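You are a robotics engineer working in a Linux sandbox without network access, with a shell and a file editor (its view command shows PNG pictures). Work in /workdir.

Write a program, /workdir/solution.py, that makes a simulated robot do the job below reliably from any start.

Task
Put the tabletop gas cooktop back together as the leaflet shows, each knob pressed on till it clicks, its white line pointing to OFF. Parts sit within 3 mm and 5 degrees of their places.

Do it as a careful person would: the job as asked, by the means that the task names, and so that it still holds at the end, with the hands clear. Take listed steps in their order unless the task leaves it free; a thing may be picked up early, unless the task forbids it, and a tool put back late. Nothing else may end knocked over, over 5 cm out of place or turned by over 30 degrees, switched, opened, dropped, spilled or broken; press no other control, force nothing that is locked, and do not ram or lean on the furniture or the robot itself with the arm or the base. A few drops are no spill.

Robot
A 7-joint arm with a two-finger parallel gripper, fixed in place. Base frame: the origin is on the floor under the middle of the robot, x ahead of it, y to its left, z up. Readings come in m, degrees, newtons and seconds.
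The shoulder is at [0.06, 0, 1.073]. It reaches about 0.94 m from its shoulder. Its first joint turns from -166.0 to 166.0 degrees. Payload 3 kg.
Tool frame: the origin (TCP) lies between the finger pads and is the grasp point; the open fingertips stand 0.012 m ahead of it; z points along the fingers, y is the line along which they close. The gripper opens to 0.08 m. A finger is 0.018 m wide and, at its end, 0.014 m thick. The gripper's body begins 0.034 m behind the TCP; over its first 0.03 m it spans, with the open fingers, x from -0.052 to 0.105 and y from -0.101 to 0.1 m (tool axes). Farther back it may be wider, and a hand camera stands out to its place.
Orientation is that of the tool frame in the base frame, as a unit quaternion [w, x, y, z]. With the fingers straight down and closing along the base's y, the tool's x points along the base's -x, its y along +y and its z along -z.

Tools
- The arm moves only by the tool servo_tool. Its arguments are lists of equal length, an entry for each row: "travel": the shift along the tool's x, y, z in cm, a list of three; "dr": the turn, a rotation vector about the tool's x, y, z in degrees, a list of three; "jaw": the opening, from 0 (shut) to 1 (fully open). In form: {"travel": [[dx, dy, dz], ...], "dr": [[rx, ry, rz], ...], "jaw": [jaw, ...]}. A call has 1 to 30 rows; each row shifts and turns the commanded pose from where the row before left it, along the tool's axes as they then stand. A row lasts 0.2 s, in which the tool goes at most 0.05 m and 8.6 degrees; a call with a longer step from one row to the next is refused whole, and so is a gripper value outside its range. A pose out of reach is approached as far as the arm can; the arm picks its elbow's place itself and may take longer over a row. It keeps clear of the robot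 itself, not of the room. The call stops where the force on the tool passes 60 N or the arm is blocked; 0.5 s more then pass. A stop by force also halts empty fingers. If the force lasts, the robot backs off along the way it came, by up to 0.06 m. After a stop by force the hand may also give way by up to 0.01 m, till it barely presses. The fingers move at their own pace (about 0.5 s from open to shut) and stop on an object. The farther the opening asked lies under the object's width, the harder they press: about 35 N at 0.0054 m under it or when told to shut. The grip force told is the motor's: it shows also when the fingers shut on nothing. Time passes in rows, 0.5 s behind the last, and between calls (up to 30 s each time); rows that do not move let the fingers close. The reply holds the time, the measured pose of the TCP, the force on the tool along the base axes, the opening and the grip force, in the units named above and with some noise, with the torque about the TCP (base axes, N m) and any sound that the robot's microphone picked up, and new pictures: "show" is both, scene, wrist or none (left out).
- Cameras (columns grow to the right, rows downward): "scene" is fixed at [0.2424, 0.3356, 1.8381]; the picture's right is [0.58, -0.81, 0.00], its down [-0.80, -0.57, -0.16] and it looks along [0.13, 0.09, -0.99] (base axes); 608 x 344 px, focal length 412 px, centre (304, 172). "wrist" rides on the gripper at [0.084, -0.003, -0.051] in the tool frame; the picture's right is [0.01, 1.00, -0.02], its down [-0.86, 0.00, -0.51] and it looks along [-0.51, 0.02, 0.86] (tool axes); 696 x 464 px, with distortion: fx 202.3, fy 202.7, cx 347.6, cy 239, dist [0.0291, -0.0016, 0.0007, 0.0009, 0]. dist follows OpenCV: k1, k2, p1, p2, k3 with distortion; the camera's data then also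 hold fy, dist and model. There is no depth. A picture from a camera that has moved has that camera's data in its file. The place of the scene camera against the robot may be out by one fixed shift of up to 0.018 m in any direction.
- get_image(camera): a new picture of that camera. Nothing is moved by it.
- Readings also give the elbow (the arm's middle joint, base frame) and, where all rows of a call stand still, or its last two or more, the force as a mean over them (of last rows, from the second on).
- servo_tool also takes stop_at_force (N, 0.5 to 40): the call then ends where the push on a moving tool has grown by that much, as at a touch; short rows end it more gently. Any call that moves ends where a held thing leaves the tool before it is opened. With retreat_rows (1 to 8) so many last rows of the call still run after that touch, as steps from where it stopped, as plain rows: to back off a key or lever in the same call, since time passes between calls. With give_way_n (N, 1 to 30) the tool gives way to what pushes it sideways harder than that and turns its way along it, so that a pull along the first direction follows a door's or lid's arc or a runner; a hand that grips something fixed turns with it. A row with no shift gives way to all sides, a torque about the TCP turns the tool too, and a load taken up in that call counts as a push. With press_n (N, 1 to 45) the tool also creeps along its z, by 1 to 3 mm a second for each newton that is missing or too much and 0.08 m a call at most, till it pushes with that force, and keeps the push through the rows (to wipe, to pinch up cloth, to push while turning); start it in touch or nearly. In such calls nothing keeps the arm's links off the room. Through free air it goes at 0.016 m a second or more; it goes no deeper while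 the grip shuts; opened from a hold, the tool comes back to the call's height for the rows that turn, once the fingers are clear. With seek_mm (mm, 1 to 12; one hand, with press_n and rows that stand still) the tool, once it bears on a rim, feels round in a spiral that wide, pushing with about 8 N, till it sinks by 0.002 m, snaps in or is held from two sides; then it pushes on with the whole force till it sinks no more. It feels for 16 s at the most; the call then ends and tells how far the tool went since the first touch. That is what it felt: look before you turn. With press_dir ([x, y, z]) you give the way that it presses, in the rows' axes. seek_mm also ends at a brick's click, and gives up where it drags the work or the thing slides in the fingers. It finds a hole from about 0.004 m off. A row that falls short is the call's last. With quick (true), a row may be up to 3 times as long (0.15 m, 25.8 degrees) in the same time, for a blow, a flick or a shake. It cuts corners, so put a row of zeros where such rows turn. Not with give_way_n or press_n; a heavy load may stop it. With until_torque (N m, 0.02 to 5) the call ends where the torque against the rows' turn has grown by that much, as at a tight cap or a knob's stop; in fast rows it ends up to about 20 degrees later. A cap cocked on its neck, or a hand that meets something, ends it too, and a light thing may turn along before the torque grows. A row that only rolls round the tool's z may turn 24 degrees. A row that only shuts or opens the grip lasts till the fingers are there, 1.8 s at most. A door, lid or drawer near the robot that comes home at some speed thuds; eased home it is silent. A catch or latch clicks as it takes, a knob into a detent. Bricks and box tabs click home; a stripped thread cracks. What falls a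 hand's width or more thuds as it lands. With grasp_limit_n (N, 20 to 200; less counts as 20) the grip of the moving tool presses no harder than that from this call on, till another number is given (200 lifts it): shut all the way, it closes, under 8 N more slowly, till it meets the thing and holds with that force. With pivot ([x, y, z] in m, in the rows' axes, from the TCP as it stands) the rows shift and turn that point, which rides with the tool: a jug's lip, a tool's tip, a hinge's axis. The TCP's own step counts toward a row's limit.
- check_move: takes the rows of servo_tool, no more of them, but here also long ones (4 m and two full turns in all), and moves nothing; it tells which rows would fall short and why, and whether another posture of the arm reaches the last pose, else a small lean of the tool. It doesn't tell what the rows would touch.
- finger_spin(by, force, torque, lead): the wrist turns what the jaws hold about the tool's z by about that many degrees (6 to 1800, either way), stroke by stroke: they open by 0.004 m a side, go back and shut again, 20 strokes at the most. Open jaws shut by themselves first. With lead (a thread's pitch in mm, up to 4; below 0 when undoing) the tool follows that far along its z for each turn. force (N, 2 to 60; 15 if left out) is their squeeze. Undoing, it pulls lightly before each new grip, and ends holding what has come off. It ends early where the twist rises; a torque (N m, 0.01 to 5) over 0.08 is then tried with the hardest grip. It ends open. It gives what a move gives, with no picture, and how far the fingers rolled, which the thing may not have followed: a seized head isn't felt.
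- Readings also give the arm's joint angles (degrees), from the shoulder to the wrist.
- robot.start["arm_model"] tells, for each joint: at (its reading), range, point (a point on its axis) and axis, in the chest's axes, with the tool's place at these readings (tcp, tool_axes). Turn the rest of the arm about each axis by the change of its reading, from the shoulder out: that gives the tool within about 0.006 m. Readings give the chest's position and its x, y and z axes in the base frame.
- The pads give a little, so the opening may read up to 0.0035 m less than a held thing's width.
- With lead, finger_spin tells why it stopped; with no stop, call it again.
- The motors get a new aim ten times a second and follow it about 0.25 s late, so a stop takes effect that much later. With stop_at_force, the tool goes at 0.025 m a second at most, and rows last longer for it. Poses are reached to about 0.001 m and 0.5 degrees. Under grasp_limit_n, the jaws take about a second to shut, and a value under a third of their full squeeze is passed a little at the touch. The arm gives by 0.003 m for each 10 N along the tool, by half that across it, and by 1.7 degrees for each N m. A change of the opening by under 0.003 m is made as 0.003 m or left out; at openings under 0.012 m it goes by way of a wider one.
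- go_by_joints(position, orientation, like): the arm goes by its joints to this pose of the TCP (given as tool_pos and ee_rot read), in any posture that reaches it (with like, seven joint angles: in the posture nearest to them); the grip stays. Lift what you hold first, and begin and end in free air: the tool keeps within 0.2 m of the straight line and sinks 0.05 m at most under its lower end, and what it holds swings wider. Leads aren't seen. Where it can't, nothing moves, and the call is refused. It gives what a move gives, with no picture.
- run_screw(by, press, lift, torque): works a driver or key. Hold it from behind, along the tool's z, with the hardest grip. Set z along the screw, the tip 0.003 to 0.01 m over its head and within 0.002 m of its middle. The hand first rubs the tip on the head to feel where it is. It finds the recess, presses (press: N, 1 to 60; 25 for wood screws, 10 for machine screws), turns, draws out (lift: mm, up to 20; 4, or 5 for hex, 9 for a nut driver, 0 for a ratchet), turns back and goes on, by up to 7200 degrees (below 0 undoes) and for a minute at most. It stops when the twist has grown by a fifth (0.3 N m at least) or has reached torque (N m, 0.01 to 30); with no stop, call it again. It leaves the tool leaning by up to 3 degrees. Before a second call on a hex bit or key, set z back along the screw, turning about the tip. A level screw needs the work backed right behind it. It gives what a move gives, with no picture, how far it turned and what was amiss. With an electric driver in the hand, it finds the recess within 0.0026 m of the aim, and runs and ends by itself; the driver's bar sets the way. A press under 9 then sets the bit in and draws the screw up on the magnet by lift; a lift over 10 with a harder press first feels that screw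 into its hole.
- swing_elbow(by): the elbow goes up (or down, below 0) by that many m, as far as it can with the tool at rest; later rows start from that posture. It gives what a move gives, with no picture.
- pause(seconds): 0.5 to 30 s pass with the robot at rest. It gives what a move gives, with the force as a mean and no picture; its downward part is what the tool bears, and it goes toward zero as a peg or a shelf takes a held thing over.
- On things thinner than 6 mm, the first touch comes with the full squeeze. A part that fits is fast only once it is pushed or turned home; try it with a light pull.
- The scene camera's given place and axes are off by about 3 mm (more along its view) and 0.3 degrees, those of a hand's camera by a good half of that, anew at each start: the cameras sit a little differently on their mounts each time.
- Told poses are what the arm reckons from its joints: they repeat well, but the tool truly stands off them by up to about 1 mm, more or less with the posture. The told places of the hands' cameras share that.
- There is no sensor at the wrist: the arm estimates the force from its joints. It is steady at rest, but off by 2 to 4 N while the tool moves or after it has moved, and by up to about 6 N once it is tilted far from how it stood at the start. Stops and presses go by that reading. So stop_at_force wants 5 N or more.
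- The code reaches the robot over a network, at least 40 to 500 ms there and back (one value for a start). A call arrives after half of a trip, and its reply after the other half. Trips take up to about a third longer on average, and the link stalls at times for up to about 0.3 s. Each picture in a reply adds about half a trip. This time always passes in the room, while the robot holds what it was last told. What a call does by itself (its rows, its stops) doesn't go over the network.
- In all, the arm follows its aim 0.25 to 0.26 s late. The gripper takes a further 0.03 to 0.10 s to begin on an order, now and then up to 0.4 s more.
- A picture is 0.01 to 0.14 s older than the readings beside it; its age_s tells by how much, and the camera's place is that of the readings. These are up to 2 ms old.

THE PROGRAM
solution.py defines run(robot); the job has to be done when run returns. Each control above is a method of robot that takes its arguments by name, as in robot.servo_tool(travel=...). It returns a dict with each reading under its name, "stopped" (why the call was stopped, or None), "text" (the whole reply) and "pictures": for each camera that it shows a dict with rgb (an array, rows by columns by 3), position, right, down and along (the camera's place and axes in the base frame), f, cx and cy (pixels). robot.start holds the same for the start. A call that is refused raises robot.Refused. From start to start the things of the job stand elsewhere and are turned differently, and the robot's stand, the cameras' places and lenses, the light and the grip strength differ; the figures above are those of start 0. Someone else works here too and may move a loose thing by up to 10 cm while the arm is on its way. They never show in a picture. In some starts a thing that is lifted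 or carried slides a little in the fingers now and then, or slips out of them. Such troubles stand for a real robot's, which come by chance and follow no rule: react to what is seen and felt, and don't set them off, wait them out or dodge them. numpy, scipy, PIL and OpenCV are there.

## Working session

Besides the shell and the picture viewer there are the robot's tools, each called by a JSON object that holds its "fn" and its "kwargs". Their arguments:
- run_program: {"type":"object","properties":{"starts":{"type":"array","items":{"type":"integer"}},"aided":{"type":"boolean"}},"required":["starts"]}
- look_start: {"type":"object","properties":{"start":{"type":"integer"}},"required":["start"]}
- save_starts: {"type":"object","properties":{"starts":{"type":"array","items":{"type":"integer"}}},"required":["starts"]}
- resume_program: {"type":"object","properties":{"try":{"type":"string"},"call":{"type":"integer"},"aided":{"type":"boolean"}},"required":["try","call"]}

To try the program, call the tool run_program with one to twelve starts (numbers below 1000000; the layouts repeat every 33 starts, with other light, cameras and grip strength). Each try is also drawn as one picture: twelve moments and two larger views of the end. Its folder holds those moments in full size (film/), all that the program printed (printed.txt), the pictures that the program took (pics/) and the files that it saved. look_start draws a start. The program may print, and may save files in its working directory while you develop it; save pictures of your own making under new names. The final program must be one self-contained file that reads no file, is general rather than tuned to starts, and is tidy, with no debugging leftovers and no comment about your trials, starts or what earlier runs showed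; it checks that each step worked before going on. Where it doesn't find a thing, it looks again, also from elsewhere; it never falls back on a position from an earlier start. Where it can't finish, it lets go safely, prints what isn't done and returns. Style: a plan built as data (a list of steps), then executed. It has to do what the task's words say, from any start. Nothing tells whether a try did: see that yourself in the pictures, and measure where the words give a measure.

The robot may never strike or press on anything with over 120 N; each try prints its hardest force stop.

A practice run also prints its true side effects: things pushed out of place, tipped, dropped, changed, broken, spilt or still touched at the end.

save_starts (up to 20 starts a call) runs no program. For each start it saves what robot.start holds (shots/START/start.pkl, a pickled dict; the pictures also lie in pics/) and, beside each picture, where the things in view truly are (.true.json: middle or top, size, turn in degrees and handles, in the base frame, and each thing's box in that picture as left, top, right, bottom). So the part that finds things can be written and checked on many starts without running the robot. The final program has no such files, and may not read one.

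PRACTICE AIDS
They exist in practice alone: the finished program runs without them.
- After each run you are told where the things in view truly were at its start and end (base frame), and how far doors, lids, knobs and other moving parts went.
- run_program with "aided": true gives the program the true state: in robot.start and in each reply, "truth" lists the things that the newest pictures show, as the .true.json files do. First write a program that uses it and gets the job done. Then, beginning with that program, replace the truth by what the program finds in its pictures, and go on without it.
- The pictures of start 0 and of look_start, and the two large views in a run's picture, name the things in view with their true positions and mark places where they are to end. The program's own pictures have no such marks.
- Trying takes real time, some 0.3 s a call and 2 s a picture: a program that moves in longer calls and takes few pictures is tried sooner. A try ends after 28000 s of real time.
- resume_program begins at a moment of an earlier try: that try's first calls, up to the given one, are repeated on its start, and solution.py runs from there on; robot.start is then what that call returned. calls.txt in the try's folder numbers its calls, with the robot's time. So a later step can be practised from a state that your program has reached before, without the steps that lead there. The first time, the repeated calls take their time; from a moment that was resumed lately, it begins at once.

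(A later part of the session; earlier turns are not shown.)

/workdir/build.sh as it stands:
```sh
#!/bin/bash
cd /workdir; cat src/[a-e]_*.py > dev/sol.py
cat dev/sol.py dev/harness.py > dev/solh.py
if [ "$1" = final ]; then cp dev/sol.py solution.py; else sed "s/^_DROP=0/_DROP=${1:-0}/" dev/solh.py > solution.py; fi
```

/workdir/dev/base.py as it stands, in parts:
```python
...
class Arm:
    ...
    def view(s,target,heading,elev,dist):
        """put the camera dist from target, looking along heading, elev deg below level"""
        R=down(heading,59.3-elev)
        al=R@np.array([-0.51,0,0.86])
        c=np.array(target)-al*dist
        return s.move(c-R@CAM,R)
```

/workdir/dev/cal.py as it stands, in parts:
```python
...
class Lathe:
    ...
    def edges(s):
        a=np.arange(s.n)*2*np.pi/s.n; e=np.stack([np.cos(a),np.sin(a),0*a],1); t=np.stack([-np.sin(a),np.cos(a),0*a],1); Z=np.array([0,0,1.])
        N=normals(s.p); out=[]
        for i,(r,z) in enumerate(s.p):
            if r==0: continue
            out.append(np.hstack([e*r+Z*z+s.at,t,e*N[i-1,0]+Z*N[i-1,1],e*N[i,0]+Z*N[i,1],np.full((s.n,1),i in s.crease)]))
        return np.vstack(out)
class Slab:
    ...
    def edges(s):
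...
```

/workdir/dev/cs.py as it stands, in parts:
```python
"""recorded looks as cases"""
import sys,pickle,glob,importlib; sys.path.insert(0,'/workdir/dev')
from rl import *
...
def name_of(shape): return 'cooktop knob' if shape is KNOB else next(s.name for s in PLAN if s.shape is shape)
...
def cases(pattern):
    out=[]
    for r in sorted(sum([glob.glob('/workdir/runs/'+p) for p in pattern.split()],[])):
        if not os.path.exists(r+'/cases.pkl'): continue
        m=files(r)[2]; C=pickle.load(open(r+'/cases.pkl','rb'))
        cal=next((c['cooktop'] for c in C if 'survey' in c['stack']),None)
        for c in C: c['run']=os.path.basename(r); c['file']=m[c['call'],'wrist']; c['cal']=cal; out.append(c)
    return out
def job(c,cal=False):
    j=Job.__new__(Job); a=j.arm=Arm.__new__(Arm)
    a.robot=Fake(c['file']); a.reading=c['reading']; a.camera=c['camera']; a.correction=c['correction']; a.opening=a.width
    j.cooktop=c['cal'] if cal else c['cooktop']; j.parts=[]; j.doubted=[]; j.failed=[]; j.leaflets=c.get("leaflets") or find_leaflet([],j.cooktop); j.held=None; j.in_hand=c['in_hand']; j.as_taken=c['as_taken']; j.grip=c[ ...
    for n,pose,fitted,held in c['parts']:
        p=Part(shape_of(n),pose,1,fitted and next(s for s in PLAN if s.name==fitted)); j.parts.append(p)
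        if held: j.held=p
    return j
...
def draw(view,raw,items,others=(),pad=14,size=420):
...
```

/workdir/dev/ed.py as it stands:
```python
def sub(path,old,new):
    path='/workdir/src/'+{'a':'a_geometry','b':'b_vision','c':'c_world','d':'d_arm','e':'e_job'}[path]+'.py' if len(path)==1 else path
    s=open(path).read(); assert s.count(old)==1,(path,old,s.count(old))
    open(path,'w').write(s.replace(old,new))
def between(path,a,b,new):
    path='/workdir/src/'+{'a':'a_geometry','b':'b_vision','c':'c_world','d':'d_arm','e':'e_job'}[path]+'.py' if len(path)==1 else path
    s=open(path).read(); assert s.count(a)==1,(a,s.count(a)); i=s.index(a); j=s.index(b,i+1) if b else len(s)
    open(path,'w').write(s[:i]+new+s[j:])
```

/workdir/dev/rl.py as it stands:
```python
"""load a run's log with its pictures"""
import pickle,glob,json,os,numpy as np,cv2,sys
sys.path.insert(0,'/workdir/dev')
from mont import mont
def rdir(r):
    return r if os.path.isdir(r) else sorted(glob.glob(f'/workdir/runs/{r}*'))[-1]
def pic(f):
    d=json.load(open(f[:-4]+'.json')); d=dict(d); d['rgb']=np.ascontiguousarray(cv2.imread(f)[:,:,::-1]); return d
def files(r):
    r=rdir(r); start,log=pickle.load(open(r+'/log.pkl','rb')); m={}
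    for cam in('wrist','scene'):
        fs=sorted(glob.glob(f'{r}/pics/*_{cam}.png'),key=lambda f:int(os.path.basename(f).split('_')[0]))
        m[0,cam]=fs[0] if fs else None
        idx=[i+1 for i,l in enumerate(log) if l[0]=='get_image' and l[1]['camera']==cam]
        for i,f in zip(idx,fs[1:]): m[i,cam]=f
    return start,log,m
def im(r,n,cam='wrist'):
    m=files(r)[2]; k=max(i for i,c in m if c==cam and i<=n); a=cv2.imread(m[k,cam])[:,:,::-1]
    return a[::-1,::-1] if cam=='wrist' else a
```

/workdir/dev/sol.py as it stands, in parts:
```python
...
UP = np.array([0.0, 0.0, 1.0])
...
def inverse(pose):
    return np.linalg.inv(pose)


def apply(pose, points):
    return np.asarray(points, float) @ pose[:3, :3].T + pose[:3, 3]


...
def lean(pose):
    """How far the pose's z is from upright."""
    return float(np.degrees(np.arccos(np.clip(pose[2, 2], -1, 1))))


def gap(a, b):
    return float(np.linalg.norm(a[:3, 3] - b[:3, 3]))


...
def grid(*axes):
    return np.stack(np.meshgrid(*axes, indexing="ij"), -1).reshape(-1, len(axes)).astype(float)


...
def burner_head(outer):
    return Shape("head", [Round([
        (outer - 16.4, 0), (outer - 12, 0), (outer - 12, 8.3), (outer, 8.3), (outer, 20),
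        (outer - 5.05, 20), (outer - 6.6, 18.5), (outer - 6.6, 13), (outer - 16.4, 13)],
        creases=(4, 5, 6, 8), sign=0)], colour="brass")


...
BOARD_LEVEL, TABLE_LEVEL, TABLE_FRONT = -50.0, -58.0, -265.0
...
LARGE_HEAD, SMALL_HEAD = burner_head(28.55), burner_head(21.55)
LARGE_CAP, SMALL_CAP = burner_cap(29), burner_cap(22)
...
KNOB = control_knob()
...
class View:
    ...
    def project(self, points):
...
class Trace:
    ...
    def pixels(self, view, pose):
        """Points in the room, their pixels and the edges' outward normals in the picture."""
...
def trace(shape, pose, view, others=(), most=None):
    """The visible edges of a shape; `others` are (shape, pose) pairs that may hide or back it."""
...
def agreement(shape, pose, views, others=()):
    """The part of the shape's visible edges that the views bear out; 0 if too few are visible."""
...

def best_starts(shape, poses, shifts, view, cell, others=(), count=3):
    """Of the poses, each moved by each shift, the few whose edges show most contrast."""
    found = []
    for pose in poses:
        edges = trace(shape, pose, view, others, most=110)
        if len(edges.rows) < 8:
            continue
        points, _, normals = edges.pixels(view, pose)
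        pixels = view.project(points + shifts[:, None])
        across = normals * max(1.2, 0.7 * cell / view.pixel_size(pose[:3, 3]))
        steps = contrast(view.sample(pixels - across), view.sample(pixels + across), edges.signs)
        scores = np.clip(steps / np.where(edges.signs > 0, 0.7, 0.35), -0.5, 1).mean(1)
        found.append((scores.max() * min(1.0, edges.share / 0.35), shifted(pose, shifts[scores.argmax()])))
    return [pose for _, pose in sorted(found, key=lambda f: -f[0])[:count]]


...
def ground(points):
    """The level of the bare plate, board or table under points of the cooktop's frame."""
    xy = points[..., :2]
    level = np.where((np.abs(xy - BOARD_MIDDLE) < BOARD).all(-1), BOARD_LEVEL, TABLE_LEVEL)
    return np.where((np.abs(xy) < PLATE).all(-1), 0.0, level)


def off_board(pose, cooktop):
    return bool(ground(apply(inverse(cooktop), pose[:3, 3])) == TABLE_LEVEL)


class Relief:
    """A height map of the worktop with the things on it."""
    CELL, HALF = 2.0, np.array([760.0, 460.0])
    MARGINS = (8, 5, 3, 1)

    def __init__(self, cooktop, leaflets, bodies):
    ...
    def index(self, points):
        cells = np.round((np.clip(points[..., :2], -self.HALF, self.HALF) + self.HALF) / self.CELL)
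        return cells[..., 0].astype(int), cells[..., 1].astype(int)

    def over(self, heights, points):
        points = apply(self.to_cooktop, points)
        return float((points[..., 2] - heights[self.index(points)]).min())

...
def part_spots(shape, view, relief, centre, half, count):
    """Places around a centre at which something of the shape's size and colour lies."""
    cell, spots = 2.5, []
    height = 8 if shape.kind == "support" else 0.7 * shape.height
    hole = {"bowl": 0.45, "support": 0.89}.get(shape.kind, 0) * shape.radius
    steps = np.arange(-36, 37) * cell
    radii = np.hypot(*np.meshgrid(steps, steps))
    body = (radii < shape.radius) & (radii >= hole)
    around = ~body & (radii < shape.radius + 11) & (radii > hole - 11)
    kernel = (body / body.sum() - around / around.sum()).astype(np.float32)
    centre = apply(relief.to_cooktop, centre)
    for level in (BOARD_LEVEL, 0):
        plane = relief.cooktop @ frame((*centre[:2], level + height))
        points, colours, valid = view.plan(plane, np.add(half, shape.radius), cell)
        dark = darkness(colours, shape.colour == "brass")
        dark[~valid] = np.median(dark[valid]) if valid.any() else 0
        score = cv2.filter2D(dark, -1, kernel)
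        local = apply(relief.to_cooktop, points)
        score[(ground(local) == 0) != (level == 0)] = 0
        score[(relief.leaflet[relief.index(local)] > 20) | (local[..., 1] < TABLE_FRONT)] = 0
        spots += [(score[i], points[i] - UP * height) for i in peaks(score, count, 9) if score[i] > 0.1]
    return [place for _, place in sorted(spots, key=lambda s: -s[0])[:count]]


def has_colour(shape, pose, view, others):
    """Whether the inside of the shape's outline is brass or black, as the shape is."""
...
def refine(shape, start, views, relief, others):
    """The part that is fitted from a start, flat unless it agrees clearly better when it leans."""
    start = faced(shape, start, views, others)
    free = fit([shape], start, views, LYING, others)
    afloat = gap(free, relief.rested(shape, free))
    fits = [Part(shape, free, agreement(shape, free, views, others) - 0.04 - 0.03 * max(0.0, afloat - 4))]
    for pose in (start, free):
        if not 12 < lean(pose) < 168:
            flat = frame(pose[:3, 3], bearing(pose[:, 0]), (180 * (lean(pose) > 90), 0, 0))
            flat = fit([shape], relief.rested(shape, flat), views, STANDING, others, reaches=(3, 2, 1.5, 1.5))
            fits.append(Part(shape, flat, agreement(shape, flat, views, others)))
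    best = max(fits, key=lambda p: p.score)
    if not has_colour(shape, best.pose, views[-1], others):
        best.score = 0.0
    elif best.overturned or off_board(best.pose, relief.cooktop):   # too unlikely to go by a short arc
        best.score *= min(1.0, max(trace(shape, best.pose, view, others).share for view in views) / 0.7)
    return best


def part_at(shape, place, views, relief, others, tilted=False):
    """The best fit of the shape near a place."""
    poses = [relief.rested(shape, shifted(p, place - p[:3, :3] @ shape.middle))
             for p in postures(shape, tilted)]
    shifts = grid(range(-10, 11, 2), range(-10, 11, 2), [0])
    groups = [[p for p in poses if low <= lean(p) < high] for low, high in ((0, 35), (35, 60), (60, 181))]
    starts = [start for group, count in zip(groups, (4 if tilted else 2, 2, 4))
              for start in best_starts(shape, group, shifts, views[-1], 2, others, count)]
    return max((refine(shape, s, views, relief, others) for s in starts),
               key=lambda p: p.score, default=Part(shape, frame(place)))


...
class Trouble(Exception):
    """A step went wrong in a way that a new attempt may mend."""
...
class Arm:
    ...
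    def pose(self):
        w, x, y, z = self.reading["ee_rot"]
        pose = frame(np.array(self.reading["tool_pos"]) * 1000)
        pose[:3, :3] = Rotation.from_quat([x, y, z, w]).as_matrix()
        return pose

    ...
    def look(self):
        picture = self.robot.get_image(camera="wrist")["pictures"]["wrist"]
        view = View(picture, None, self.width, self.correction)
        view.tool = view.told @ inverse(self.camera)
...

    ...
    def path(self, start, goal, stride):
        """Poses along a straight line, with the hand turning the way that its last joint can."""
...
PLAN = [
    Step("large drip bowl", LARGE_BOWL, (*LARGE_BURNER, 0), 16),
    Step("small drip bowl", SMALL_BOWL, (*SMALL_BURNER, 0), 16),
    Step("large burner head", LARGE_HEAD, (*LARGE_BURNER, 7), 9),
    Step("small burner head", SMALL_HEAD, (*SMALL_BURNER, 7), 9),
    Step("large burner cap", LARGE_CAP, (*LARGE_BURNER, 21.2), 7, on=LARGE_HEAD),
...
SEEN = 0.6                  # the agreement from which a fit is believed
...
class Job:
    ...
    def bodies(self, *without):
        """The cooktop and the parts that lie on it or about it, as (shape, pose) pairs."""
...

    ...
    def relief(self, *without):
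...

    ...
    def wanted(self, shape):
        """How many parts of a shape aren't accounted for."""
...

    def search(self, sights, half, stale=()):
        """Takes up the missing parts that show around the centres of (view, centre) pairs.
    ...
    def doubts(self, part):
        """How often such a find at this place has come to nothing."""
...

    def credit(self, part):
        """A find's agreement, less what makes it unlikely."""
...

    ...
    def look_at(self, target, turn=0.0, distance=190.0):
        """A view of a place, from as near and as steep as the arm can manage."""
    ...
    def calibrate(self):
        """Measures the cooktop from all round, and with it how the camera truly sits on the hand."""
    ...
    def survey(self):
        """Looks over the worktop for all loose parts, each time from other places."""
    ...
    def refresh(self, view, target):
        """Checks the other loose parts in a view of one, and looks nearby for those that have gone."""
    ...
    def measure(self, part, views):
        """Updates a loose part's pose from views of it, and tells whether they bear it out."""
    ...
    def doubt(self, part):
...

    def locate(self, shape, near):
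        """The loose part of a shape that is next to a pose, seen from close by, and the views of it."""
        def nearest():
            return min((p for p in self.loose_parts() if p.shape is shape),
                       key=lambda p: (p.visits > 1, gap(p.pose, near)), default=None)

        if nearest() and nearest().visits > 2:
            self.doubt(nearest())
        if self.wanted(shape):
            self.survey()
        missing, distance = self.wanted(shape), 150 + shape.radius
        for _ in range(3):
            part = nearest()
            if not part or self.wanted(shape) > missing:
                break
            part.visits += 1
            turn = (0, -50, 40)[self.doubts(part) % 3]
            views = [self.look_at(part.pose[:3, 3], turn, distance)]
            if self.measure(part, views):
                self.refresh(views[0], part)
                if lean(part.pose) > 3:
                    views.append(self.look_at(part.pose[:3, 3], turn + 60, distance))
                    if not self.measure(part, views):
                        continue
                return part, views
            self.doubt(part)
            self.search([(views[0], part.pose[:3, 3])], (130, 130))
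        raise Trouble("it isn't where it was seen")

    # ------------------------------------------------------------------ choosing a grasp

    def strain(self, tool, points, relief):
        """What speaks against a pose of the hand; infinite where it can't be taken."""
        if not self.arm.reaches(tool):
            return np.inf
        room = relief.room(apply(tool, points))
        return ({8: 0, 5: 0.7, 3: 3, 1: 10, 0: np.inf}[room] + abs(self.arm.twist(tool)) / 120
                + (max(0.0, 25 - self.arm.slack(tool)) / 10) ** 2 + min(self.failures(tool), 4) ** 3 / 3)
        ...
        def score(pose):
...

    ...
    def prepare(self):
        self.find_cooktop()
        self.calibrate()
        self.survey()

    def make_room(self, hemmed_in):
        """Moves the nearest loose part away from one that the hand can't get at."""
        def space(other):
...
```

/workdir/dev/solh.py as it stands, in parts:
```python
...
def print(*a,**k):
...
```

View /tmp/a.png

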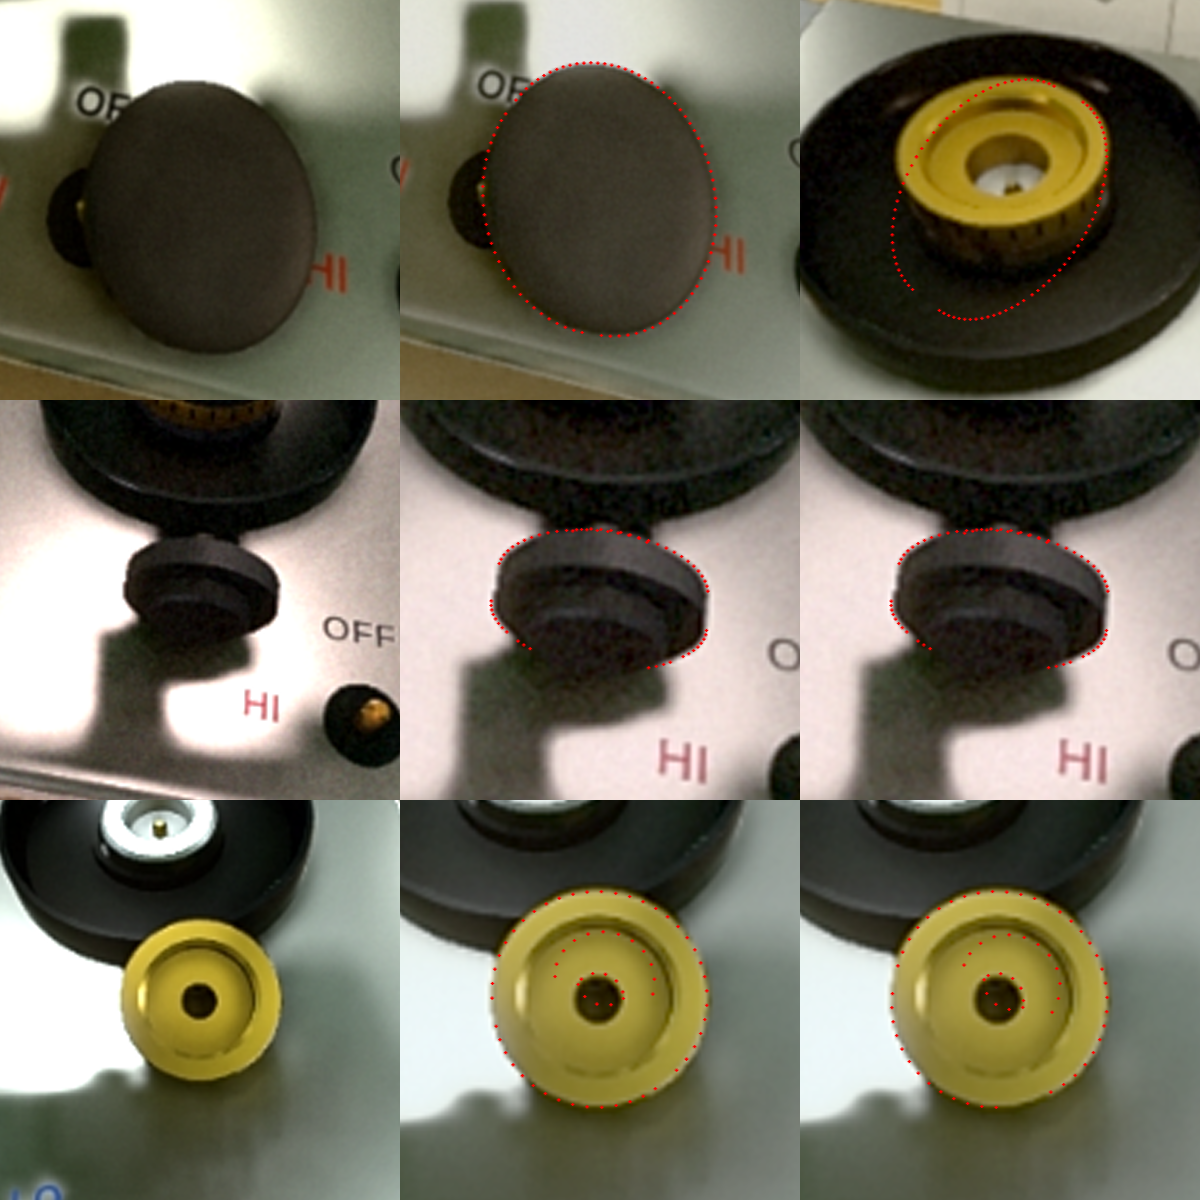

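```bash
cd /workdir && python - <<'E'
import sys; sys.path.insert(0,'dev')
from ed import *
sub('a','creases=(4, 5, 6, 8)','creases=(0, 1, 4, 5, 6, 8)')
sub('c','''        spots += [(score[i]''','''        if not hole and shape.colour != "brass":    # other parts are as dark as it is
            score[relief.solid[relief.index(local)] > level + 2.5] *= 0.3
        spots += [(score[i]''')
sub('c','''def off_board(pose, cooktop):
    return bool(ground(apply(inverse(cooktop), pose[:3, 3])) == TABLE_LEVEL)
''','''def off_board(pose, cooktop):
    return bool(ground(apply(inverse(cooktop), pose[:3, 3])) == TABLE_LEVEL)


def perched(shape, pose, cooktop):
    """Whether a pose has the shape on its side on top of other things, where it couldn't stay."""
    points = apply(inverse(cooktop) @ pose, shape.edges[:, :3])
    return 55 < lean(pose) < 135 and (points[:, 2] - ground(points)).min() > 7
''')
sub('c','''    if not has_colour(shape, best.pose, views[-1], others):''','''    if perched(shape, best.pose, relief.cooktop) or not has_colour(shape, best.pose, views[-1], others):''')
sub('c','''    shifts = grid(range(-10, 11, 2), range(-10, 11, 2), [0])
''','''    poses = [p for p in poses if not perched(shape, p, relief.cooktop)]
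    shifts = grid(range(-10, 11, 2), range(-10, 11, 2), [0])
''')
between('e','''        missing, distance = self.wanted(shape), 150 + shape.radius''','''    # ------------------------------------------------------------------ choosing a grasp''','''        missing, distance, first = self.wanted(shape), 150 + shape.radius, nearest()
        for looks_left in (2, 1, 0):
            part = nearest()
            if not part or self.wanted(shape) > missing:
                break
            part.visits += 1
            turn = (0, -50, 40)[self.doubts(part) % 3]
            views = [self.look_at(part.pose[:3, 3], turn, distance)]
            seen = self.measure(part, views)
            if seen:
                self.refresh(views[0], part)
            if seen and lean(part.pose) > 3:
                views.append(self.look_at(part.pose[:3, 3], turn + 60, distance))
                seen = self.measure(part, views)
            if seen:
                return part, views
            self.doubt(part)
            if looks_left:
                self.search([(views[-1], first.pose[:3, 3])], (130, 130))
        raise Trouble("it isn't where it was seen")

''')
E
./build.sh 0.5; cat > dev/t14.py <<'E'
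from t12 import *
import time
for r,n,S_ in (('032_start70',146,LARGE_CAP),('032_start80',254,SMALL_CAP),('032_start80',256,SMALL_CAP),('032_start76',177,SMALL_HEAD),('032_start76',179,SMALL_HEAD),('031_start72',102,LARGE_HEAD),('031_start72',104,LARGE_HEAD),('031_start72',186,LARGE_HEAD),('031_start72',188,LARGE_HEAD),('031_start70',84,LARGE_HEAD),('031_start70',331,KNOB),('031_start67',162,LARGE_CAP)):
    c=next(c for c in cases(r) if c['call']==n); j=job(c); v=j.arm.look()
    part=min((p for p in j.parts if p.shape is S_),key=lambda p:gap(p.pose,j.cooktop)); j.parts.remove(part); old=list(j.parts)
    t=max((t for t in c['truth'] if t['name']==name_of(S_)),key=lambda t:t['tilt']); tp=np.array(t['centre'])*1000; t0=time.time()
    j.search([(v,part.pose[:3,3])],(130,130))
    print(r,n,'true',apply(inverse(j.cooktop),tp).round(),t['tilt'],[(apply(inverse(j.cooktop)@p.pose,S_.middle).round(),round(lean(p.pose)),round(p.score,2)) for p in j.parts if p not in old],round(time.time()-t0))
E
cd dev && python t14.py
```

```text
032_start70 146 true [-19. -80.  12.] 12 [(array([-113.,   60.,   28.]), 28, 0.55)] 6
032_start80 254 true [-97. -67.  21.] 90 [(array([-104.,   -1.,   57.]), 9, 0.66)] 3
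032_start80 256 true [-97. -67.  21.] 90 [(array([-142.,   57.,   22.]), 40, 0.58)] 5
032_start76 177 true [121. -40.  13.] 19 [(array([121., -44.,  20.]), 156, 0.76)] 5
032_start76 179 true [121. -40.  13.] 19 [(array([121., -41.,  13.]), 20, 0.74)] 6
031_start72 102 true [ -90. -162.  -41.] 180 [(array([ -90., -162.,  -38.]), 180, 0.8)] 2
031_start72 104 true [ -90. -162.  -41.] 180 [] 2
031_start72 186 true [ -90. -162.  -41.] 180 [(array([ -90., -162.,  -39.]), 180, 0.81)] 2
031_start72 188 true [ -90. -162.  -41.] 180 [(array([ -90., -162.,  -39.]), 180, 0.77)] 2
031_start70 84 true [-128. -180.  -39.] 180 [(array([-128., -181.,  -39.]), 180, 0.83)] 0
031_start70 331 true [-34. -91.  21.] 47 [(array([-34., -91.,  19.]), 48, 0.8)] 20
031_start67 162 true [-49. -32.  13.] 17 [(array([-138.,    1.,   32.]), 81, 0.61)] 6
```

```bash
cd /workdir && cat > dev/t17.py <<'E'
from t12 import *
ims=[]
for r,n,S_ in (('032_start70',146,LARGE_CAP),('032_start80',256,SMALL_CAP),('031_start72',104,LARGE_HEAD),('031_start67',162,LARGE_CAP)):
    c=next(c for c in cases(r) if c['call']==n); j=job(c); v=j.arm.look()
    part=next(p for p in j.parts if p.shape is S_); j.parts.remove(part); rel,oth=j.relief(),j.bodies()
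    t=next(t for t in c['truth'] if t['name']==name_of(S_)); tp=np.array(t['centre'])*1000
    spots=part_spots(S_,v,rel,part.pose[:3,3],(130,130),8); print(r,'true',apply(inverse(j.cooktop),tp),t['tilt'],[tuple(apply(inverse(j.cooktop),s).round().astype(int).tolist()) for s in spots])
    im=pic(c['file'])['rgb'].copy()
    for i,s in enumerate(spots): cv2.circle(im,tuple(v.project(s+UP*11).astype(int).tolist()),9-i,(255,0,0),1)
    ims.append(im[::-1,::-1])
    b=part_at(S_,tp,[v],rel,oth,True); print('   ',round(lean(b.pose)),round(b.score,2),round(agreement(S_,b.pose,[v],oth),2))
cv2.imwrite('/tmp/a.png',np.vstack([np.hstack(ims[i:i+2]) for i in (0,2)])[:,:,::-1])
E
cd dev && python t17.py
```

```text
032_start70 true [-19.01 -80.25  11.68] 12 [(-75, 122, -50), (-100, -13, 0), (-153, 17, 0), (-65, 60, 0), (105, 60, 0), (-208, 0, 0), (-23, -80, 0), (-128, 85, 0)]
    10 0.71 0.75
032_start80 true [-96.69 -67.4   21.27] 90 [(-59, 53, 0), (-149, 53, 0), (-76, 121, -50), (-139, 121, -50), (-254, 31, -50), (-99, 1, 0), (49, -92, 0), (-99, -69, 0)]
    91 0.84 0.88
031_start72 true [ -90.47 -162.33  -40.85] 180 [(-102, -173, -50), (-34, -168, -50), (-29, -133, -50), (-127, -121, -50), (-57, -121, -50), (-152, -121, -50), (68, -18, 0), (68, -3, 0)]
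    180 0.77 0.77
031_start67 true [-48.99 -32.48  12.77] 17 [(73, 24, 0), (-152, 12, 0), (-107, -13, 0), (-110, 122, -50), (-47, -31, 0), (-110, 87, 0), (-160, 122, -50), (-67, 64, 0)]
    17 0.74 0.78
```

View /tmp/a.png

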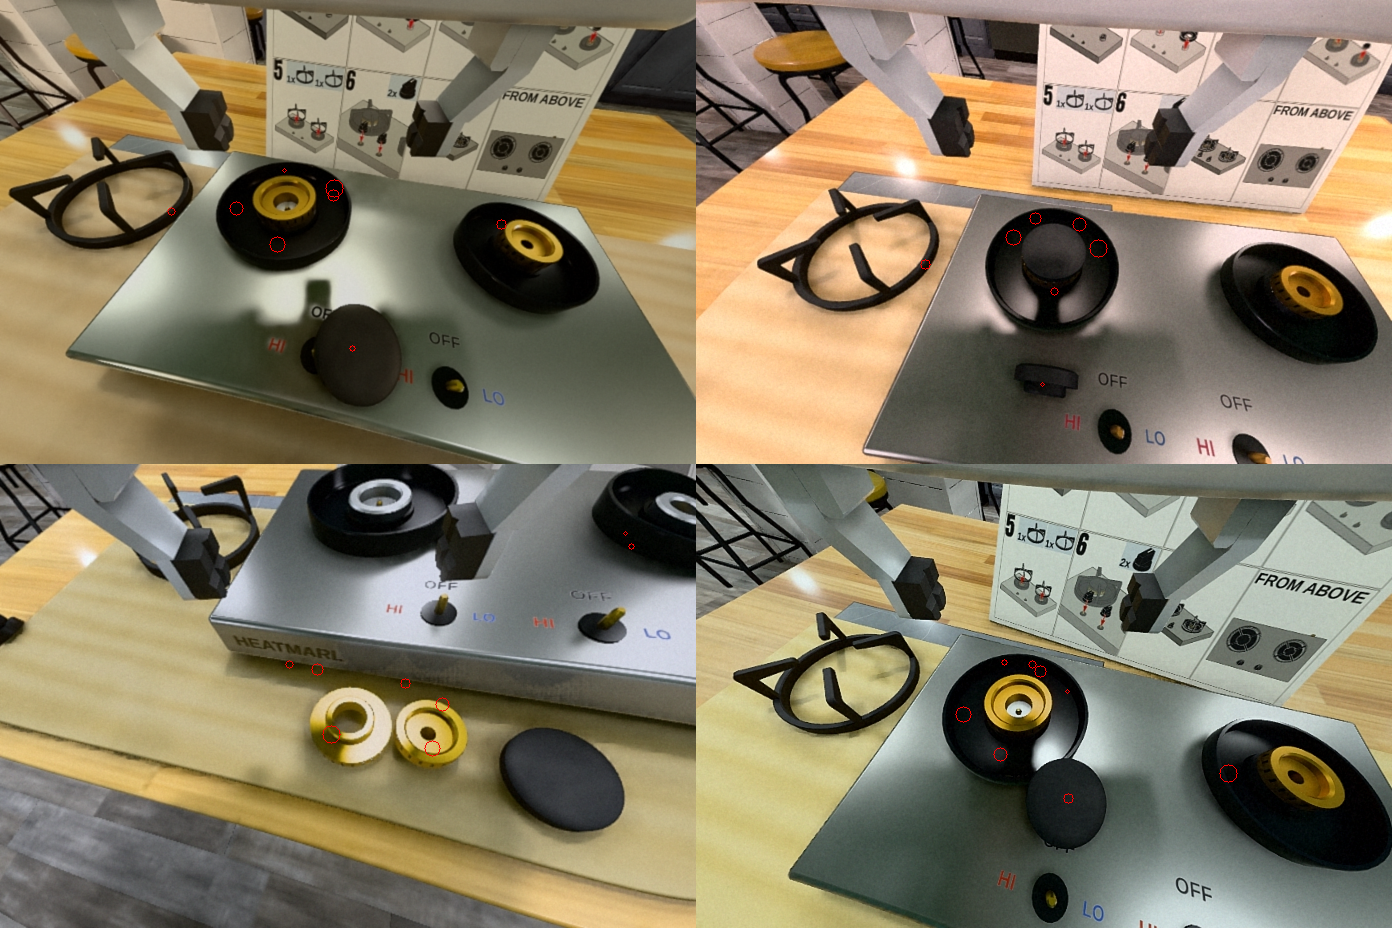

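```bash
cd /workdir && python - <<'E'
import sys; sys.path.insert(0,'dev')
from ed import *
sub('c','''        if not hole and shape.colour != "brass":    # other parts are as dark as it is
            score[relief.solid[relief.index(local)] > level + 2.5] *= 0.3
''','''        if shape.kind in ("cap", "knob"):       # what is known to be in their line of sight is as dark
            ways = apply(relief.to_cooktop, view.eye) - local
            on_plate = relief.solid[relief.index(local - ways * level / ways[..., 2:])] > 2.2
            score[on_plate | (relief.solid[relief.index(local)] > level + 2.2)] *= 0.2
''')
E
./build.sh 0.5; cd dev; python t14.py
```

```text
032_start70 146 true [-19. -80.  12.] 12 [(array([-113.,   60.,   28.]), 28, 0.55)] 5
032_start80 254 true [-97. -67.  21.] 90 [(array([-104.,   -1.,   57.]), 9, 0.66)] 3
032_start80 256 true [-97. -67.  21.] 90 [(array([-77.,  58.,  32.]), 41, 0.62)] 5
032_start76 177 true [121. -40.  13.] 19 [(array([121., -44.,  20.]), 156, 0.76)] 6
032_start76 179 true [121. -40.  13.] 19 [(array([121., -41.,  13.]), 20, 0.74)] 6
031_start72 102 true [ -90. -162.  -41.] 180 [(array([ -90., -162.,  -38.]), 180, 0.8)] 2
031_start72 104 true [ -90. -162.  -41.] 180 [] 2
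031_start72 186 true [ -90. -162.  -41.] 180 [(array([ -90., -162.,  -39.]), 180, 0.81)] 2
031_start72 188 true [ -90. -162.  -41.] 180 [(array([ -90., -162.,  -39.]), 180, 0.77)] 2
031_start70 84 true [-128. -180.  -39.] 180 [(array([-128., -181.,  -39.]), 180, 0.83)] 0
031_start70 331 true [-34. -91.  21.] 47 [(array([-34., -91.,  19.]), 48, 0.8)] 20
031_start67 162 true [-49. -32.  13.] 17 [(array([-49., -33.,  13.]), 17, 0.74)] 5
```

```bash
cd /workdir/dev && python t17.py; python - <<'E'
import sys; sys.path.insert(0,'/workdir/dev')
from cs import *
c=next(c for c in cases('032_start70') if c['call']==146); j=job(c); r=j.relief()
print([float(r.solid[r.index(np.array([x,30.,0]))].round(1)) for x in range(-175,-100,4)])
E
```

```text
032_start70 true [-19.01 -80.25  11.68] 12 [(-95, -10, 0), (-113, -10, 0), (-65, 15, 0), (-153, 15, 0), (-65, 60, 0), (-208, 0, 0), (-23, -80, 0), (-128, 85, 0)]
    10 0.71 0.75
032_start80 true [-96.69 -67.4   21.27] 90 [(-59, 48, 0), (-154, 51, 0), (-59, 33, 0), (-71, 123, -50), (-81, 76, 0), (-254, 31, -50), (-134, 81, 0), (-126, 128, -50)]
    91 0.84 0.88
031_start72 true [ -90.47 -162.33  -40.85] 180 [(-102, -173, -50), (-34, -168, -50), (-29, -133, -50), (-127, -121, -50), (-57, -121, -50), (-152, -121, -50), (68, -18, 0), (68, -3, 0)]
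    180 0.77 0.77
031_start67 true [-48.99 -32.48  12.77] 17 [(73, 27, 0), (-47, -31, 0), (-157, 7, 0), (-97, 127, -50), (-90, 84, 0), (-152, 37, 0), (-115, 134, -50), (-142, 124, -50)]
    17 0.74 0.78
[0.0, 0.0, 17.600000381469727, 2.4000000953674316, 2.4000000953674316, 2.4000000953674316, 2.4000000953674316, 2.4000000953674316, 2.4000000953674316, 2.4000000953674316, 8.100000381469727, 26.5, 27.0, 18.899999618530273, 18.899999618530273, 0.0, 0.0, 0.0, 0.0]
```

```bash
cd /workdir && python - <<'E'
import sys; sys.path.insert(0,'dev')
from ed import *
sub('c','''            on_plate = relief.solid[relief.index(local - ways * level / ways[..., 2:])] > 2.2
            score[on_plate | (relief.solid[relief.index(local)] > level + 2.2)] *= 0.2
''','''            over_plate = local - ways * level / ways[..., 2:]
            score[relief.taken(local, level) | relief.taken(over_plate, 0)] *= 0.2
''')
sub('c','''    def over(self, heights, points):''','''    def taken(self, points, level):
        """Where, of places in the cooktop's frame, something stands up from a level."""
        return self.grown[3][self.index(points)] > level + 3.7

    def over(self, heights, points):''')
E
./build.sh 0.5; cd dev; python t14.py
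```

```text
032_start70 146 true [-19. -80.  12.] 12 [(array([-19., -81.,  12.]), 11, 0.7)] 6
032_start80 254 true [-97. -67.  21.] 90 [(array([-104.,   -1.,   57.]), 9, 0.66)] 3
032_start80 256 true [-97. -67.  21.] 90 [(array([-129.,   57.,   34.]), 40, 0.57)] 5
032_start76 177 true [121. -40.  13.] 19 [(array([121., -44.,  20.]), 156, 0.76)] 5
032_start76 179 true [121. -40.  13.] 19 [(array([121., -41.,  13.]), 20, 0.74)] 6
031_start72 102 true [ -90. -162.  -41.] 180 [(array([ -90., -162.,  -38.]), 180, 0.8)] 2
031_start72 104 true [ -90. -162.  -41.] 180 [] 2
031_start72 186 true [ -90. -162.  -41.] 180 [(array([ -90., -162.,  -39.]), 180, 0.81)] 2
031_start72 188 true [ -90. -162.  -41.] 180 [(array([ -90., -162.,  -39.]), 180, 0.77)] 2
031_start70 84 true [-128. -180.  -39.] 180 [(array([-128., -181.,  -39.]), 180, 0.83)] 0
031_start70 331 true [-34. -91.  21.] 47 [(array([-73., -19.,  71.]), 23, 0.69)] 20
031_start67 162 true [-49. -32.  13.] 17 [(array([-49., -33.,  13.]), 17, 0.74)] 6
```

```bash
cd /workdir && python - <<'E'
import sys; sys.path.insert(0,'dev')
from ed import *
sub('c','''            over_plate = local - ways * level / ways[..., 2:]
            score[relief.taken(local, level) | relief.taken(over_plate, 0)] *= 0.2
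''','''            taken = relief.taken(local, level) | relief.taken(local - ways * level / ways[..., 2:], 0)
            score *= (1 - 0.7 * cv2.filter2D(taken.astype(np.float32), -1, body / body.sum())) ** 2
''')
E
./build.sh 0.5; cd dev; python t14.py; ls /workdir/dev
```

```text
032_start70 146 true [-19. -80.  12.] 12 [(array([-19., -81.,  12.]), 10, 0.71)] 6
032_start80 254 true [-97. -67.  21.] 90 [(array([-104.,   -1.,   57.]), 9, 0.66)] 4
032_start80 256 true [-97. -67.  21.] 90 [(array([-96., -68.,  21.]), 91, 0.84)] 1
032_start76 177 true [121. -40.  13.] 19 [(array([121., -44.,  20.]), 156, 0.76)] 6
032_start76 179 true [121. -40.  13.] 19 [(array([121., -41.,  13.]), 20, 0.74)] 6
031_start72 102 true [ -90. -162.  -41.] 180 [(array([ -90., -162.,  -38.]), 180, 0.8)] 2
031_start72 104 true [ -90. -162.  -41.] 180 [] 2
031_start72 186 true [ -90. -162.  -41.] 180 [(array([ -90., -162.,  -39.]), 180, 0.81)] 2
031_start72 188 true [ -90. -162.  -41.] 180 [(array([ -90., -162.,  -39.]), 180, 0.77)] 2
031_start70 84 true [-128. -180.  -39.] 180 [(array([-128., -181.,  -39.]), 180, 0.83)] 0
031_start70 331 true [-34. -91.  21.] 47 [(array([-34., -91.,  19.]), 48, 0.8)] 21
031_start67 162 true [-49. -32.  13.] 17 [(array([-49., -33.,  13.]), 17, 0.74)] 5
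b1.py
b2.py
b3.py
ba.py
ba2.py
base.py
c1.py
cal.py
cal1.pkl
cal1.py
cal2.py
cal3.py
calls.py
chk.py
cs.py
ct.py
e1.py
e2.py
e3.py
e4.py
e5.py
e6.py
e7.py
ed.py
flip.py
gb.py
geo.py
harness.py
leaf.py
mont.py
press_test.py
recal.pkl
rl.py
s.sh
sol.py
solh.py
src_v1
src_v2
src_v3
src_v4
t1.py
t10.py
t11.py
t12.py
t13.py
t14.py
t15.py
t16.py
t17.py
t2.py
t3.py
t4.py
t5.py
t6.py
t7.py
t8.py
t9.py
tt.py
x1.py
```

```bash
cd /workdir && cat > dev/t18.py <<'E'
from t12 import *
import time
from multiprocessing import Pool
def one(r):
    C=cases(r); S_=[c for c in C if c['stack'][0]=='survey'][:3]
    if len(S_)<3: return r+' none'
    nxt=next(c for c in C if c['call']>S_[-1]['call'])
    j=job(nxt); old=j.parts; j.parts=[]; views=[job(c).arm.look() for c in S_]
    views.sort(key=lambda v:apply(inverse(j.cooktop),v.eye)[0]); t=time.process_time()
    j.search([(v,apply(j.cooktop,(x*1.15,-20,0))) for v,x in zip(views,(-330,0,330))],(210,250))
    diff=[(name_of(p.shape),round(p.score,2),round(lean(p.pose)),(inverse(j.cooktop)@p.pose)[:3,3].round()) for p in j.parts if lean(p.pose)>30 or min([gap(p.pose,o.pose) for o in old if o.shape is p.shape],default=99)>8]
    return f"{r} {len(old)}->{len(j.parts)} min {min(p.score for p in j.parts):.2f} cpu {time.process_time()-t:.0f} {diff}"
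if __name__=='__main__':
    R=[os.path.basename(p) for pat in sys.argv[1:] for p in sorted(glob.glob('/workdir/runs/'+pat))]
    with Pool(2) as P:
        for l in P.imap(one,R): print(l)
E
cd dev && time OMP_NUM_THREADS=1 python t18.py '019_*' '02[0-2]_*' '03[12]_*'
```

```text
019_start33 10->10 min 0.78 cpu 9 []
019_start35 10->10 min 0.76 cpu 9 []
019_start36 10->10 min 0.71 cpu 9 []
019_start38 10->10 min 0.73 cpu 12 []
020_start12 10->10 min 0.71 cpu 15 [('small burner head', 0.93, 137, array([ 66., 121.,  23.]))]
020_start13 10->10 min 0.76 cpu 9 []
020_start14 10->10 min 0.71 cpu 9 []
020_start15 9->10 min 0.51 cpu 12 [('small burner head', 0.7, 0, array([ 159., -158.,  -50.])), ('cooktop knob', 0.51, 0, array([200.,  45.,   0.]))]
020_start16 10->10 min 0.74 cpu 9 []
020_start17 10->10 min 0.81 cpu 9 []
021_start15 10->10 min 0.70 cpu 9 []
021_start18 10->10 min 0.77 cpu 9 []
021_start19 10->10 min 0.77 cpu 9 []
021_start20 10->10 min 0.73 cpu 8 []
021_start21 10->10 min 0.73 cpu 8 []
021_start22 10->10 min 0.74 cpu 9 []
021_start49 10->10 min 0.76 cpu 9 []
022_start2 10->10 min 0.76 cpu 9 []
031_start67 10->10 min 0.77 cpu 9 []
031_start70 10->10 min 0.73 cpu 9 []
031_start72 10->10 min 0.76 cpu 9 []
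031_start74 10->10 min 0.74 cpu 12 []
031_start76 10->10 min 0.73 cpu 12 []
031_start78 10->10 min 0.75 cpu 8 []
032_start70 10->10 min 0.73 cpu 8 []
032_start72 10->10 min 0.77 cpu 9 []
032_start76 10->10 min 0.73 cpu 12 []
032_start80 10->10 min 0.76 cpu 12 []
032_start82 10->10 min 0.69 cpu 12 []
032_start84 10->10 min 0.76 cpu 9 []
real	2m28.230s
user	4m51.949s
sys	0m0.400s
```

```bash
cd /workdir && cat > dev/t19.py <<'E'
from t12 import *
ims=[]
for r,S0 in (('020_start12',SMALL_HEAD),('020_start15',KNOB)):
    C=cases(r); S_=[c for c in C if c['stack'][0]=='survey'][:3]
    nxt=next(c for c in C if c['call']>S_[-1]['call'])
    j=job(nxt); old=[p for p in j.parts if p.shape is S0]; j.parts=[]; rel,oth=j.relief(),j.bodies()
    print([(inverse(j.cooktop)@p.pose)[:3,3] for p in old])
    S_.sort(key=lambda c:apply(inverse(j.cooktop),job(c).arm.look().eye)[0]); F=[]
    for c,x in zip(S_,(-330,0,330)):
        v=job(c).arm.look()
        for s in part_spots(S0,v,rel,apply(j.cooktop,(x*1.15,-20,0)),(210,250),4):
            for tl in (False,True):
                p=part_at(S0,s,[v],rel,oth,tl); F.append((p.score,p,v,c,x))
    for sc,p,v,c,x in sorted(F,key=lambda f:-f[0])[:4]:
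        print(r,x,round(sc,2),round(lean(p.pose)),(inverse(j.cooktop)@p.pose)[:3,3],trace(S0,p.pose,v,oth).share,len(trace(S0,p.pose,v,oth).rows))
        ims.append(draw(v,pic(c['file'])['rgb'],[(S0,p.pose,(255,0,0))],oth,pad=24,size=340))
cv2.imwrite('/tmp/a.png',np.vstack([np.hstack(ims[i:i+4]) for i in (0,4)])[:,:,::-1])
E
cd dev && python t19.py
```

```text
[array([ -93.37, -155.97,  -50.32])]
020_start12 0 0.93 137 [ 65.78 120.69  22.76] 0.7887323943661971 56
020_start12 -330 0.81 111 [-209.6   -87.46   19.91] 1.0 69
020_start12 0 0.63 77 [ -91.37 -142.82  -25.49] 1.0 71
020_start12 -330 0.63 147 [-488.44  228.5   -31.38] 1.0 70
[array([-430.27, -157.59,  -49.93])]
020_start15 -330 0.94 0 [-430.28 -157.59  -49.95] 1.0 83
020_start15 -330 0.94 0 [-430.27 -157.59  -49.93] 1.0 83
020_start15 330 0.55 97 [ 432.84 -112.39  -28.44] 1.0 60
020_start15 0 0.51 0 [200.06  45.22  -0.02] 0.7191011235955056 64
```

View /tmp/a.png

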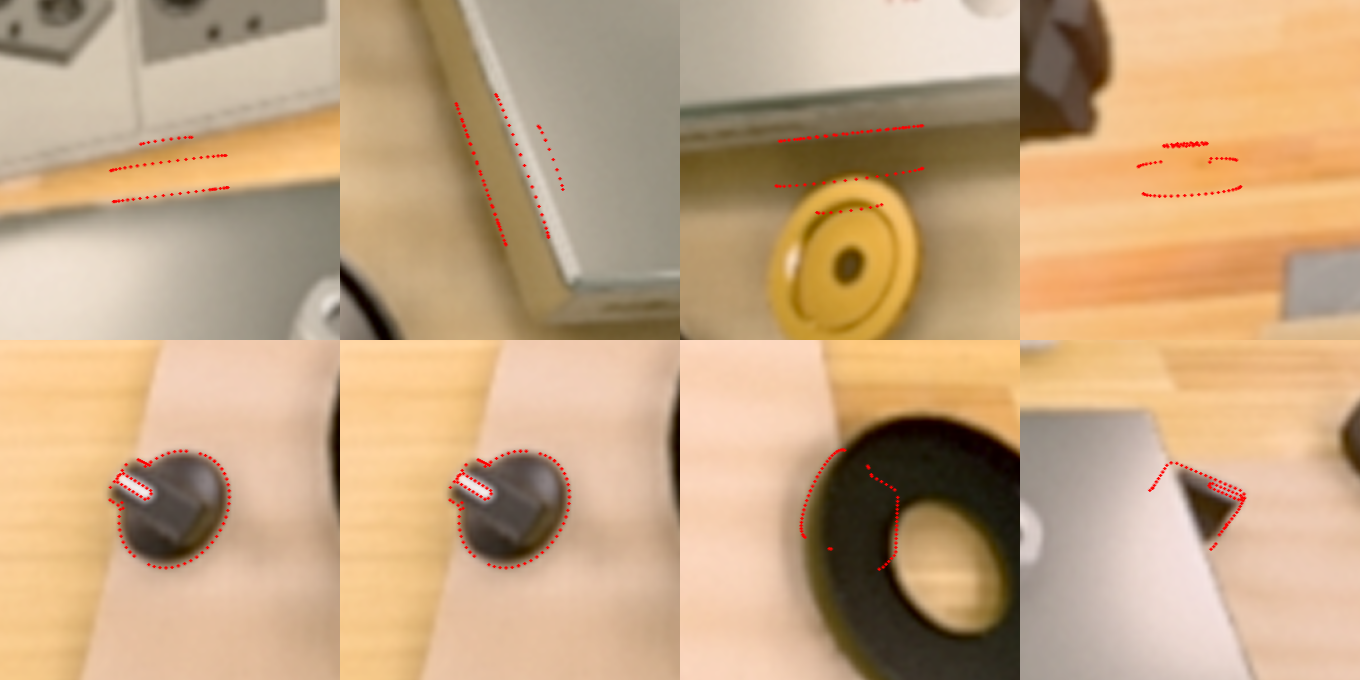

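```bash
cd /workdir && python - <<'E'
import sys; sys.path.insert(0,'dev')
from ed import *
sub('c','''    elif best.overturned or off_board(best.pose, relief.cooktop):   # too unlikely to go by a short arc
        best.score *= min(1.0, max(trace(shape, best.pose, view, others).share for view in views) / 0.7)
''','''    elif best.overturned or off_board(best.pose, relief.cooktop):
        best.score *= max(distinctness(shape, best.pose, view, others) for view in views)
''')
sub('b','''def best_starts(''','''def distinctness(shape, pose, view, others=()):
    """Less than 1 where a view shows only a short arc or straight lines, which fit many things."""
    edges = trace(shape, pose, view, others)
    normals = edges.pixels(view, pose)[2]
    roundness = np.linalg.eigvalsh(normals.T @ normals / max(len(normals), 1))[0]
    return float(min(1.0, edges.share / 0.7, roundness / 0.15))


def best_starts(''')
sub('c','''    shifts = grid(range(-10, 11, 2), range(-10, 11, 2), [0])
''','''    steps = range(-10, 11, 2) if tilted or shape.period else range(-18, 19, 2)
    shifts = grid(steps, steps, [0])
''')
sub('e','''        self.calibrate()
        self.survey()
''','''        self.calibrate()
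        self.survey()
        if sum(self.credit(part) > SEEN for part in self.parts) < len(PLAN):
            self.survey()
''')
E
./build.sh 0.5; cd dev; python t14.py; OMP_NUM_THREADS=1 python t18.py '019_*' '02[0-2]_*' '03[12]_*'
```

```text
032_start70 146 true [-19. -80.  12.] 12 [(array([-19., -81.,  12.]), 10, 0.71)] 6
032_start80 254 true [-97. -67.  21.] 90 [(array([-104.,   -1.,   57.]), 9, 0.66)] 4
032_start80 256 true [-97. -67.  21.] 90 [(array([-129.,   57.,   34.]), 40, 0.57)] 5
032_start76 177 true [121. -40.  13.] 19 [(array([121., -44.,  20.]), 156, 0.76)] 6
032_start76 179 true [121. -40.  13.] 19 [(array([121., -41.,  13.]), 20, 0.74)] 6
031_start72 102 true [ -90. -162.  -41.] 180 [(array([ -90., -162.,  -38.]), 180, 0.8)] 2
031_start72 104 true [ -90. -162.  -41.] 180 [(array([ -90., -162.,  -39.]), 180, 0.76)] 2
031_start72 186 true [ -90. -162.  -41.] 180 [(array([ -90., -162.,  -39.]), 180, 0.81)] 2
031_start72 188 true [ -90. -162.  -41.] 180 [(array([ -90., -162.,  -39.]), 180, 0.77)] 2
031_start70 84 true [-128. -180.  -39.] 180 [(array([-128., -181.,  -39.]), 180, 0.84)] 2
031_start70 331 true [-34. -91.  21.] 47 [(array([-34., -91.,  19.]), 48, 0.8)] 22
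031_start67 162 true [-49. -32.  13.] 17 [(array([-49., -33.,  13.]), 17, 0.74)] 6
019_start33 10->10 min 0.78 cpu 10 []
019_start35 10->10 min 0.76 cpu 10 []
019_start36 10->10 min 0.71 cpu 10 []
019_start38 10->10 min 0.73 cpu 14 []
020_start12 10->10 min 0.60 cpu 19 [('small burner head', 0.6, 14, array([ -99., -154.,  -56.]))]
020_start13 10->10 min 0.76 cpu 11 []
020_start14 10->10 min 0.71 cpu 10 []
020_start15 9->10 min 0.51 cpu 14 [('small burner head', 0.7, 0, array([ 159., -158.,  -50.])), ('cooktop knob', 0.51, 0, array([200.,  45.,   0.]))]
020_start16 10->10 min 0.74 cpu 10 []
020_start17 10->10 min 0.81 cpu 10 []
021_start15 10->10 min 0.70 cpu 10 []
021_start18 10->10 min 0.77 cpu 10 []
021_start19 10->10 min 0.77 cpu 10 []
021_start20 10->10 min 0.73 cpu 10 []
021_start21 10->10 min 0.73 cpu 10 []
021_start22 10->10 min 0.74 cpu 11 []
021_start49 10->10 min 0.76 cpu 10 []
022_start2 10->10 min 0.76 cpu 10 []
031_start67 10->10 min 0.77 cpu 11 []
031_start70 10->10 min 0.73 cpu 10 []
031_start72 10->10 min 0.76 cpu 10 []
031_start74 10->10 min 0.74 cpu 13 []
031_start76 10->10 min 0.73 cpu 10 []
031_start78 10->10 min 0.75 cpu 10 []
032_start70 10->10 min 0.73 cpu 10 []
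032_start72 10->10 min 0.77 cpu 10 []
032_start76 10->10 min 0.73 cpu 10 []
032_start80 10->10 min 0.76 cpu 14 []
032_start82 10->10 min 0.69 cpu 14 []
032_start84 10->10 min 0.76 cpu 10 []
```

```bash
cd /workdir && python - <<'E'
import sys; sys.path.insert(0,'dev')
from ed import *
sub('b','''    """Less than 1 where a view shows only a short arc or straight lines, which fit many things."""''','''    """Less than 1 where a view shows only a short arc, or straight lines in a colour like the wood's."""''')
sub('b','''edges.share / 0.7, roundness / 0.15))''','''edges.share / 0.7, roundness / 0.15 if shape.colour == "brass" else 1.0))''')
E
./build.sh 0.5; grep 'small burner head' runs/020_start12/trace.txt | cut -c1-140; grep -h 'measure .*head' runs/0{19,20,21,22,31,32}*/trace.txt | grep 'tilt .*/0$' | awk '{print $8,$9}' | sort | uniq -c | awk '{printf "%s:%s×%s ",$2,$3,$1}'; echo; grep -h 'sits' runs/0{19,20,21,22,31,32}*/trace.txt | sed 's/.*sits //; s/ off.*//' | awk '{k=$(NF-2)" "$(NF-1); n[k]++; if(!(k in m)||$NF<m[k]) m[k]=$NF} END{for(k in n) print k,n[k],m[k]}' | sort
```

```text
      small burner head 0.69 at [ -93.4 -156.   -50.3] yaw 33 lean 0.1 
  [90 t=130 cpu=0.1] measure small burner head True 0.81 at [ -94.  -155.1  -50. ] yaw 33 lean 0.0 
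  [93 t=133 cpu=0.1] measure small burner head True 0.86 at [ -93.9 -155.   -50. ] yaw 33 lean 0.0 
  [110 t=152 cpu=0.0] sits small burner head True 0.78 off [-0.3 -0.5 -0. ] 
False:0.78×2 False:0.79×1 False:0.80×1 False:0.82×2 False:0.83×1 False:0.84×2 False:0.85×1 False:0.86×1 False:0.87×1 False:0.90×1 True:0.66×1 True:0.68×1 True:0.72×1 True:0.73×1 True:0.74×1 True:0.76×1 True:0.77×4 True:0.78×10 True:0.79×7 True:0.80×16 True:0.81×6 True:0.82×13 True:0.83×5 True:0.84×4 True:0.85×5 True:0.86×5 True:0.87×6 True:0.88×1 True:0.90×1 
bowl True 58 0.83
cap False 10 0.98
cap True 53 0.68
head True 56 0.71
knob True 49 0.75
support True 100 0.86
```

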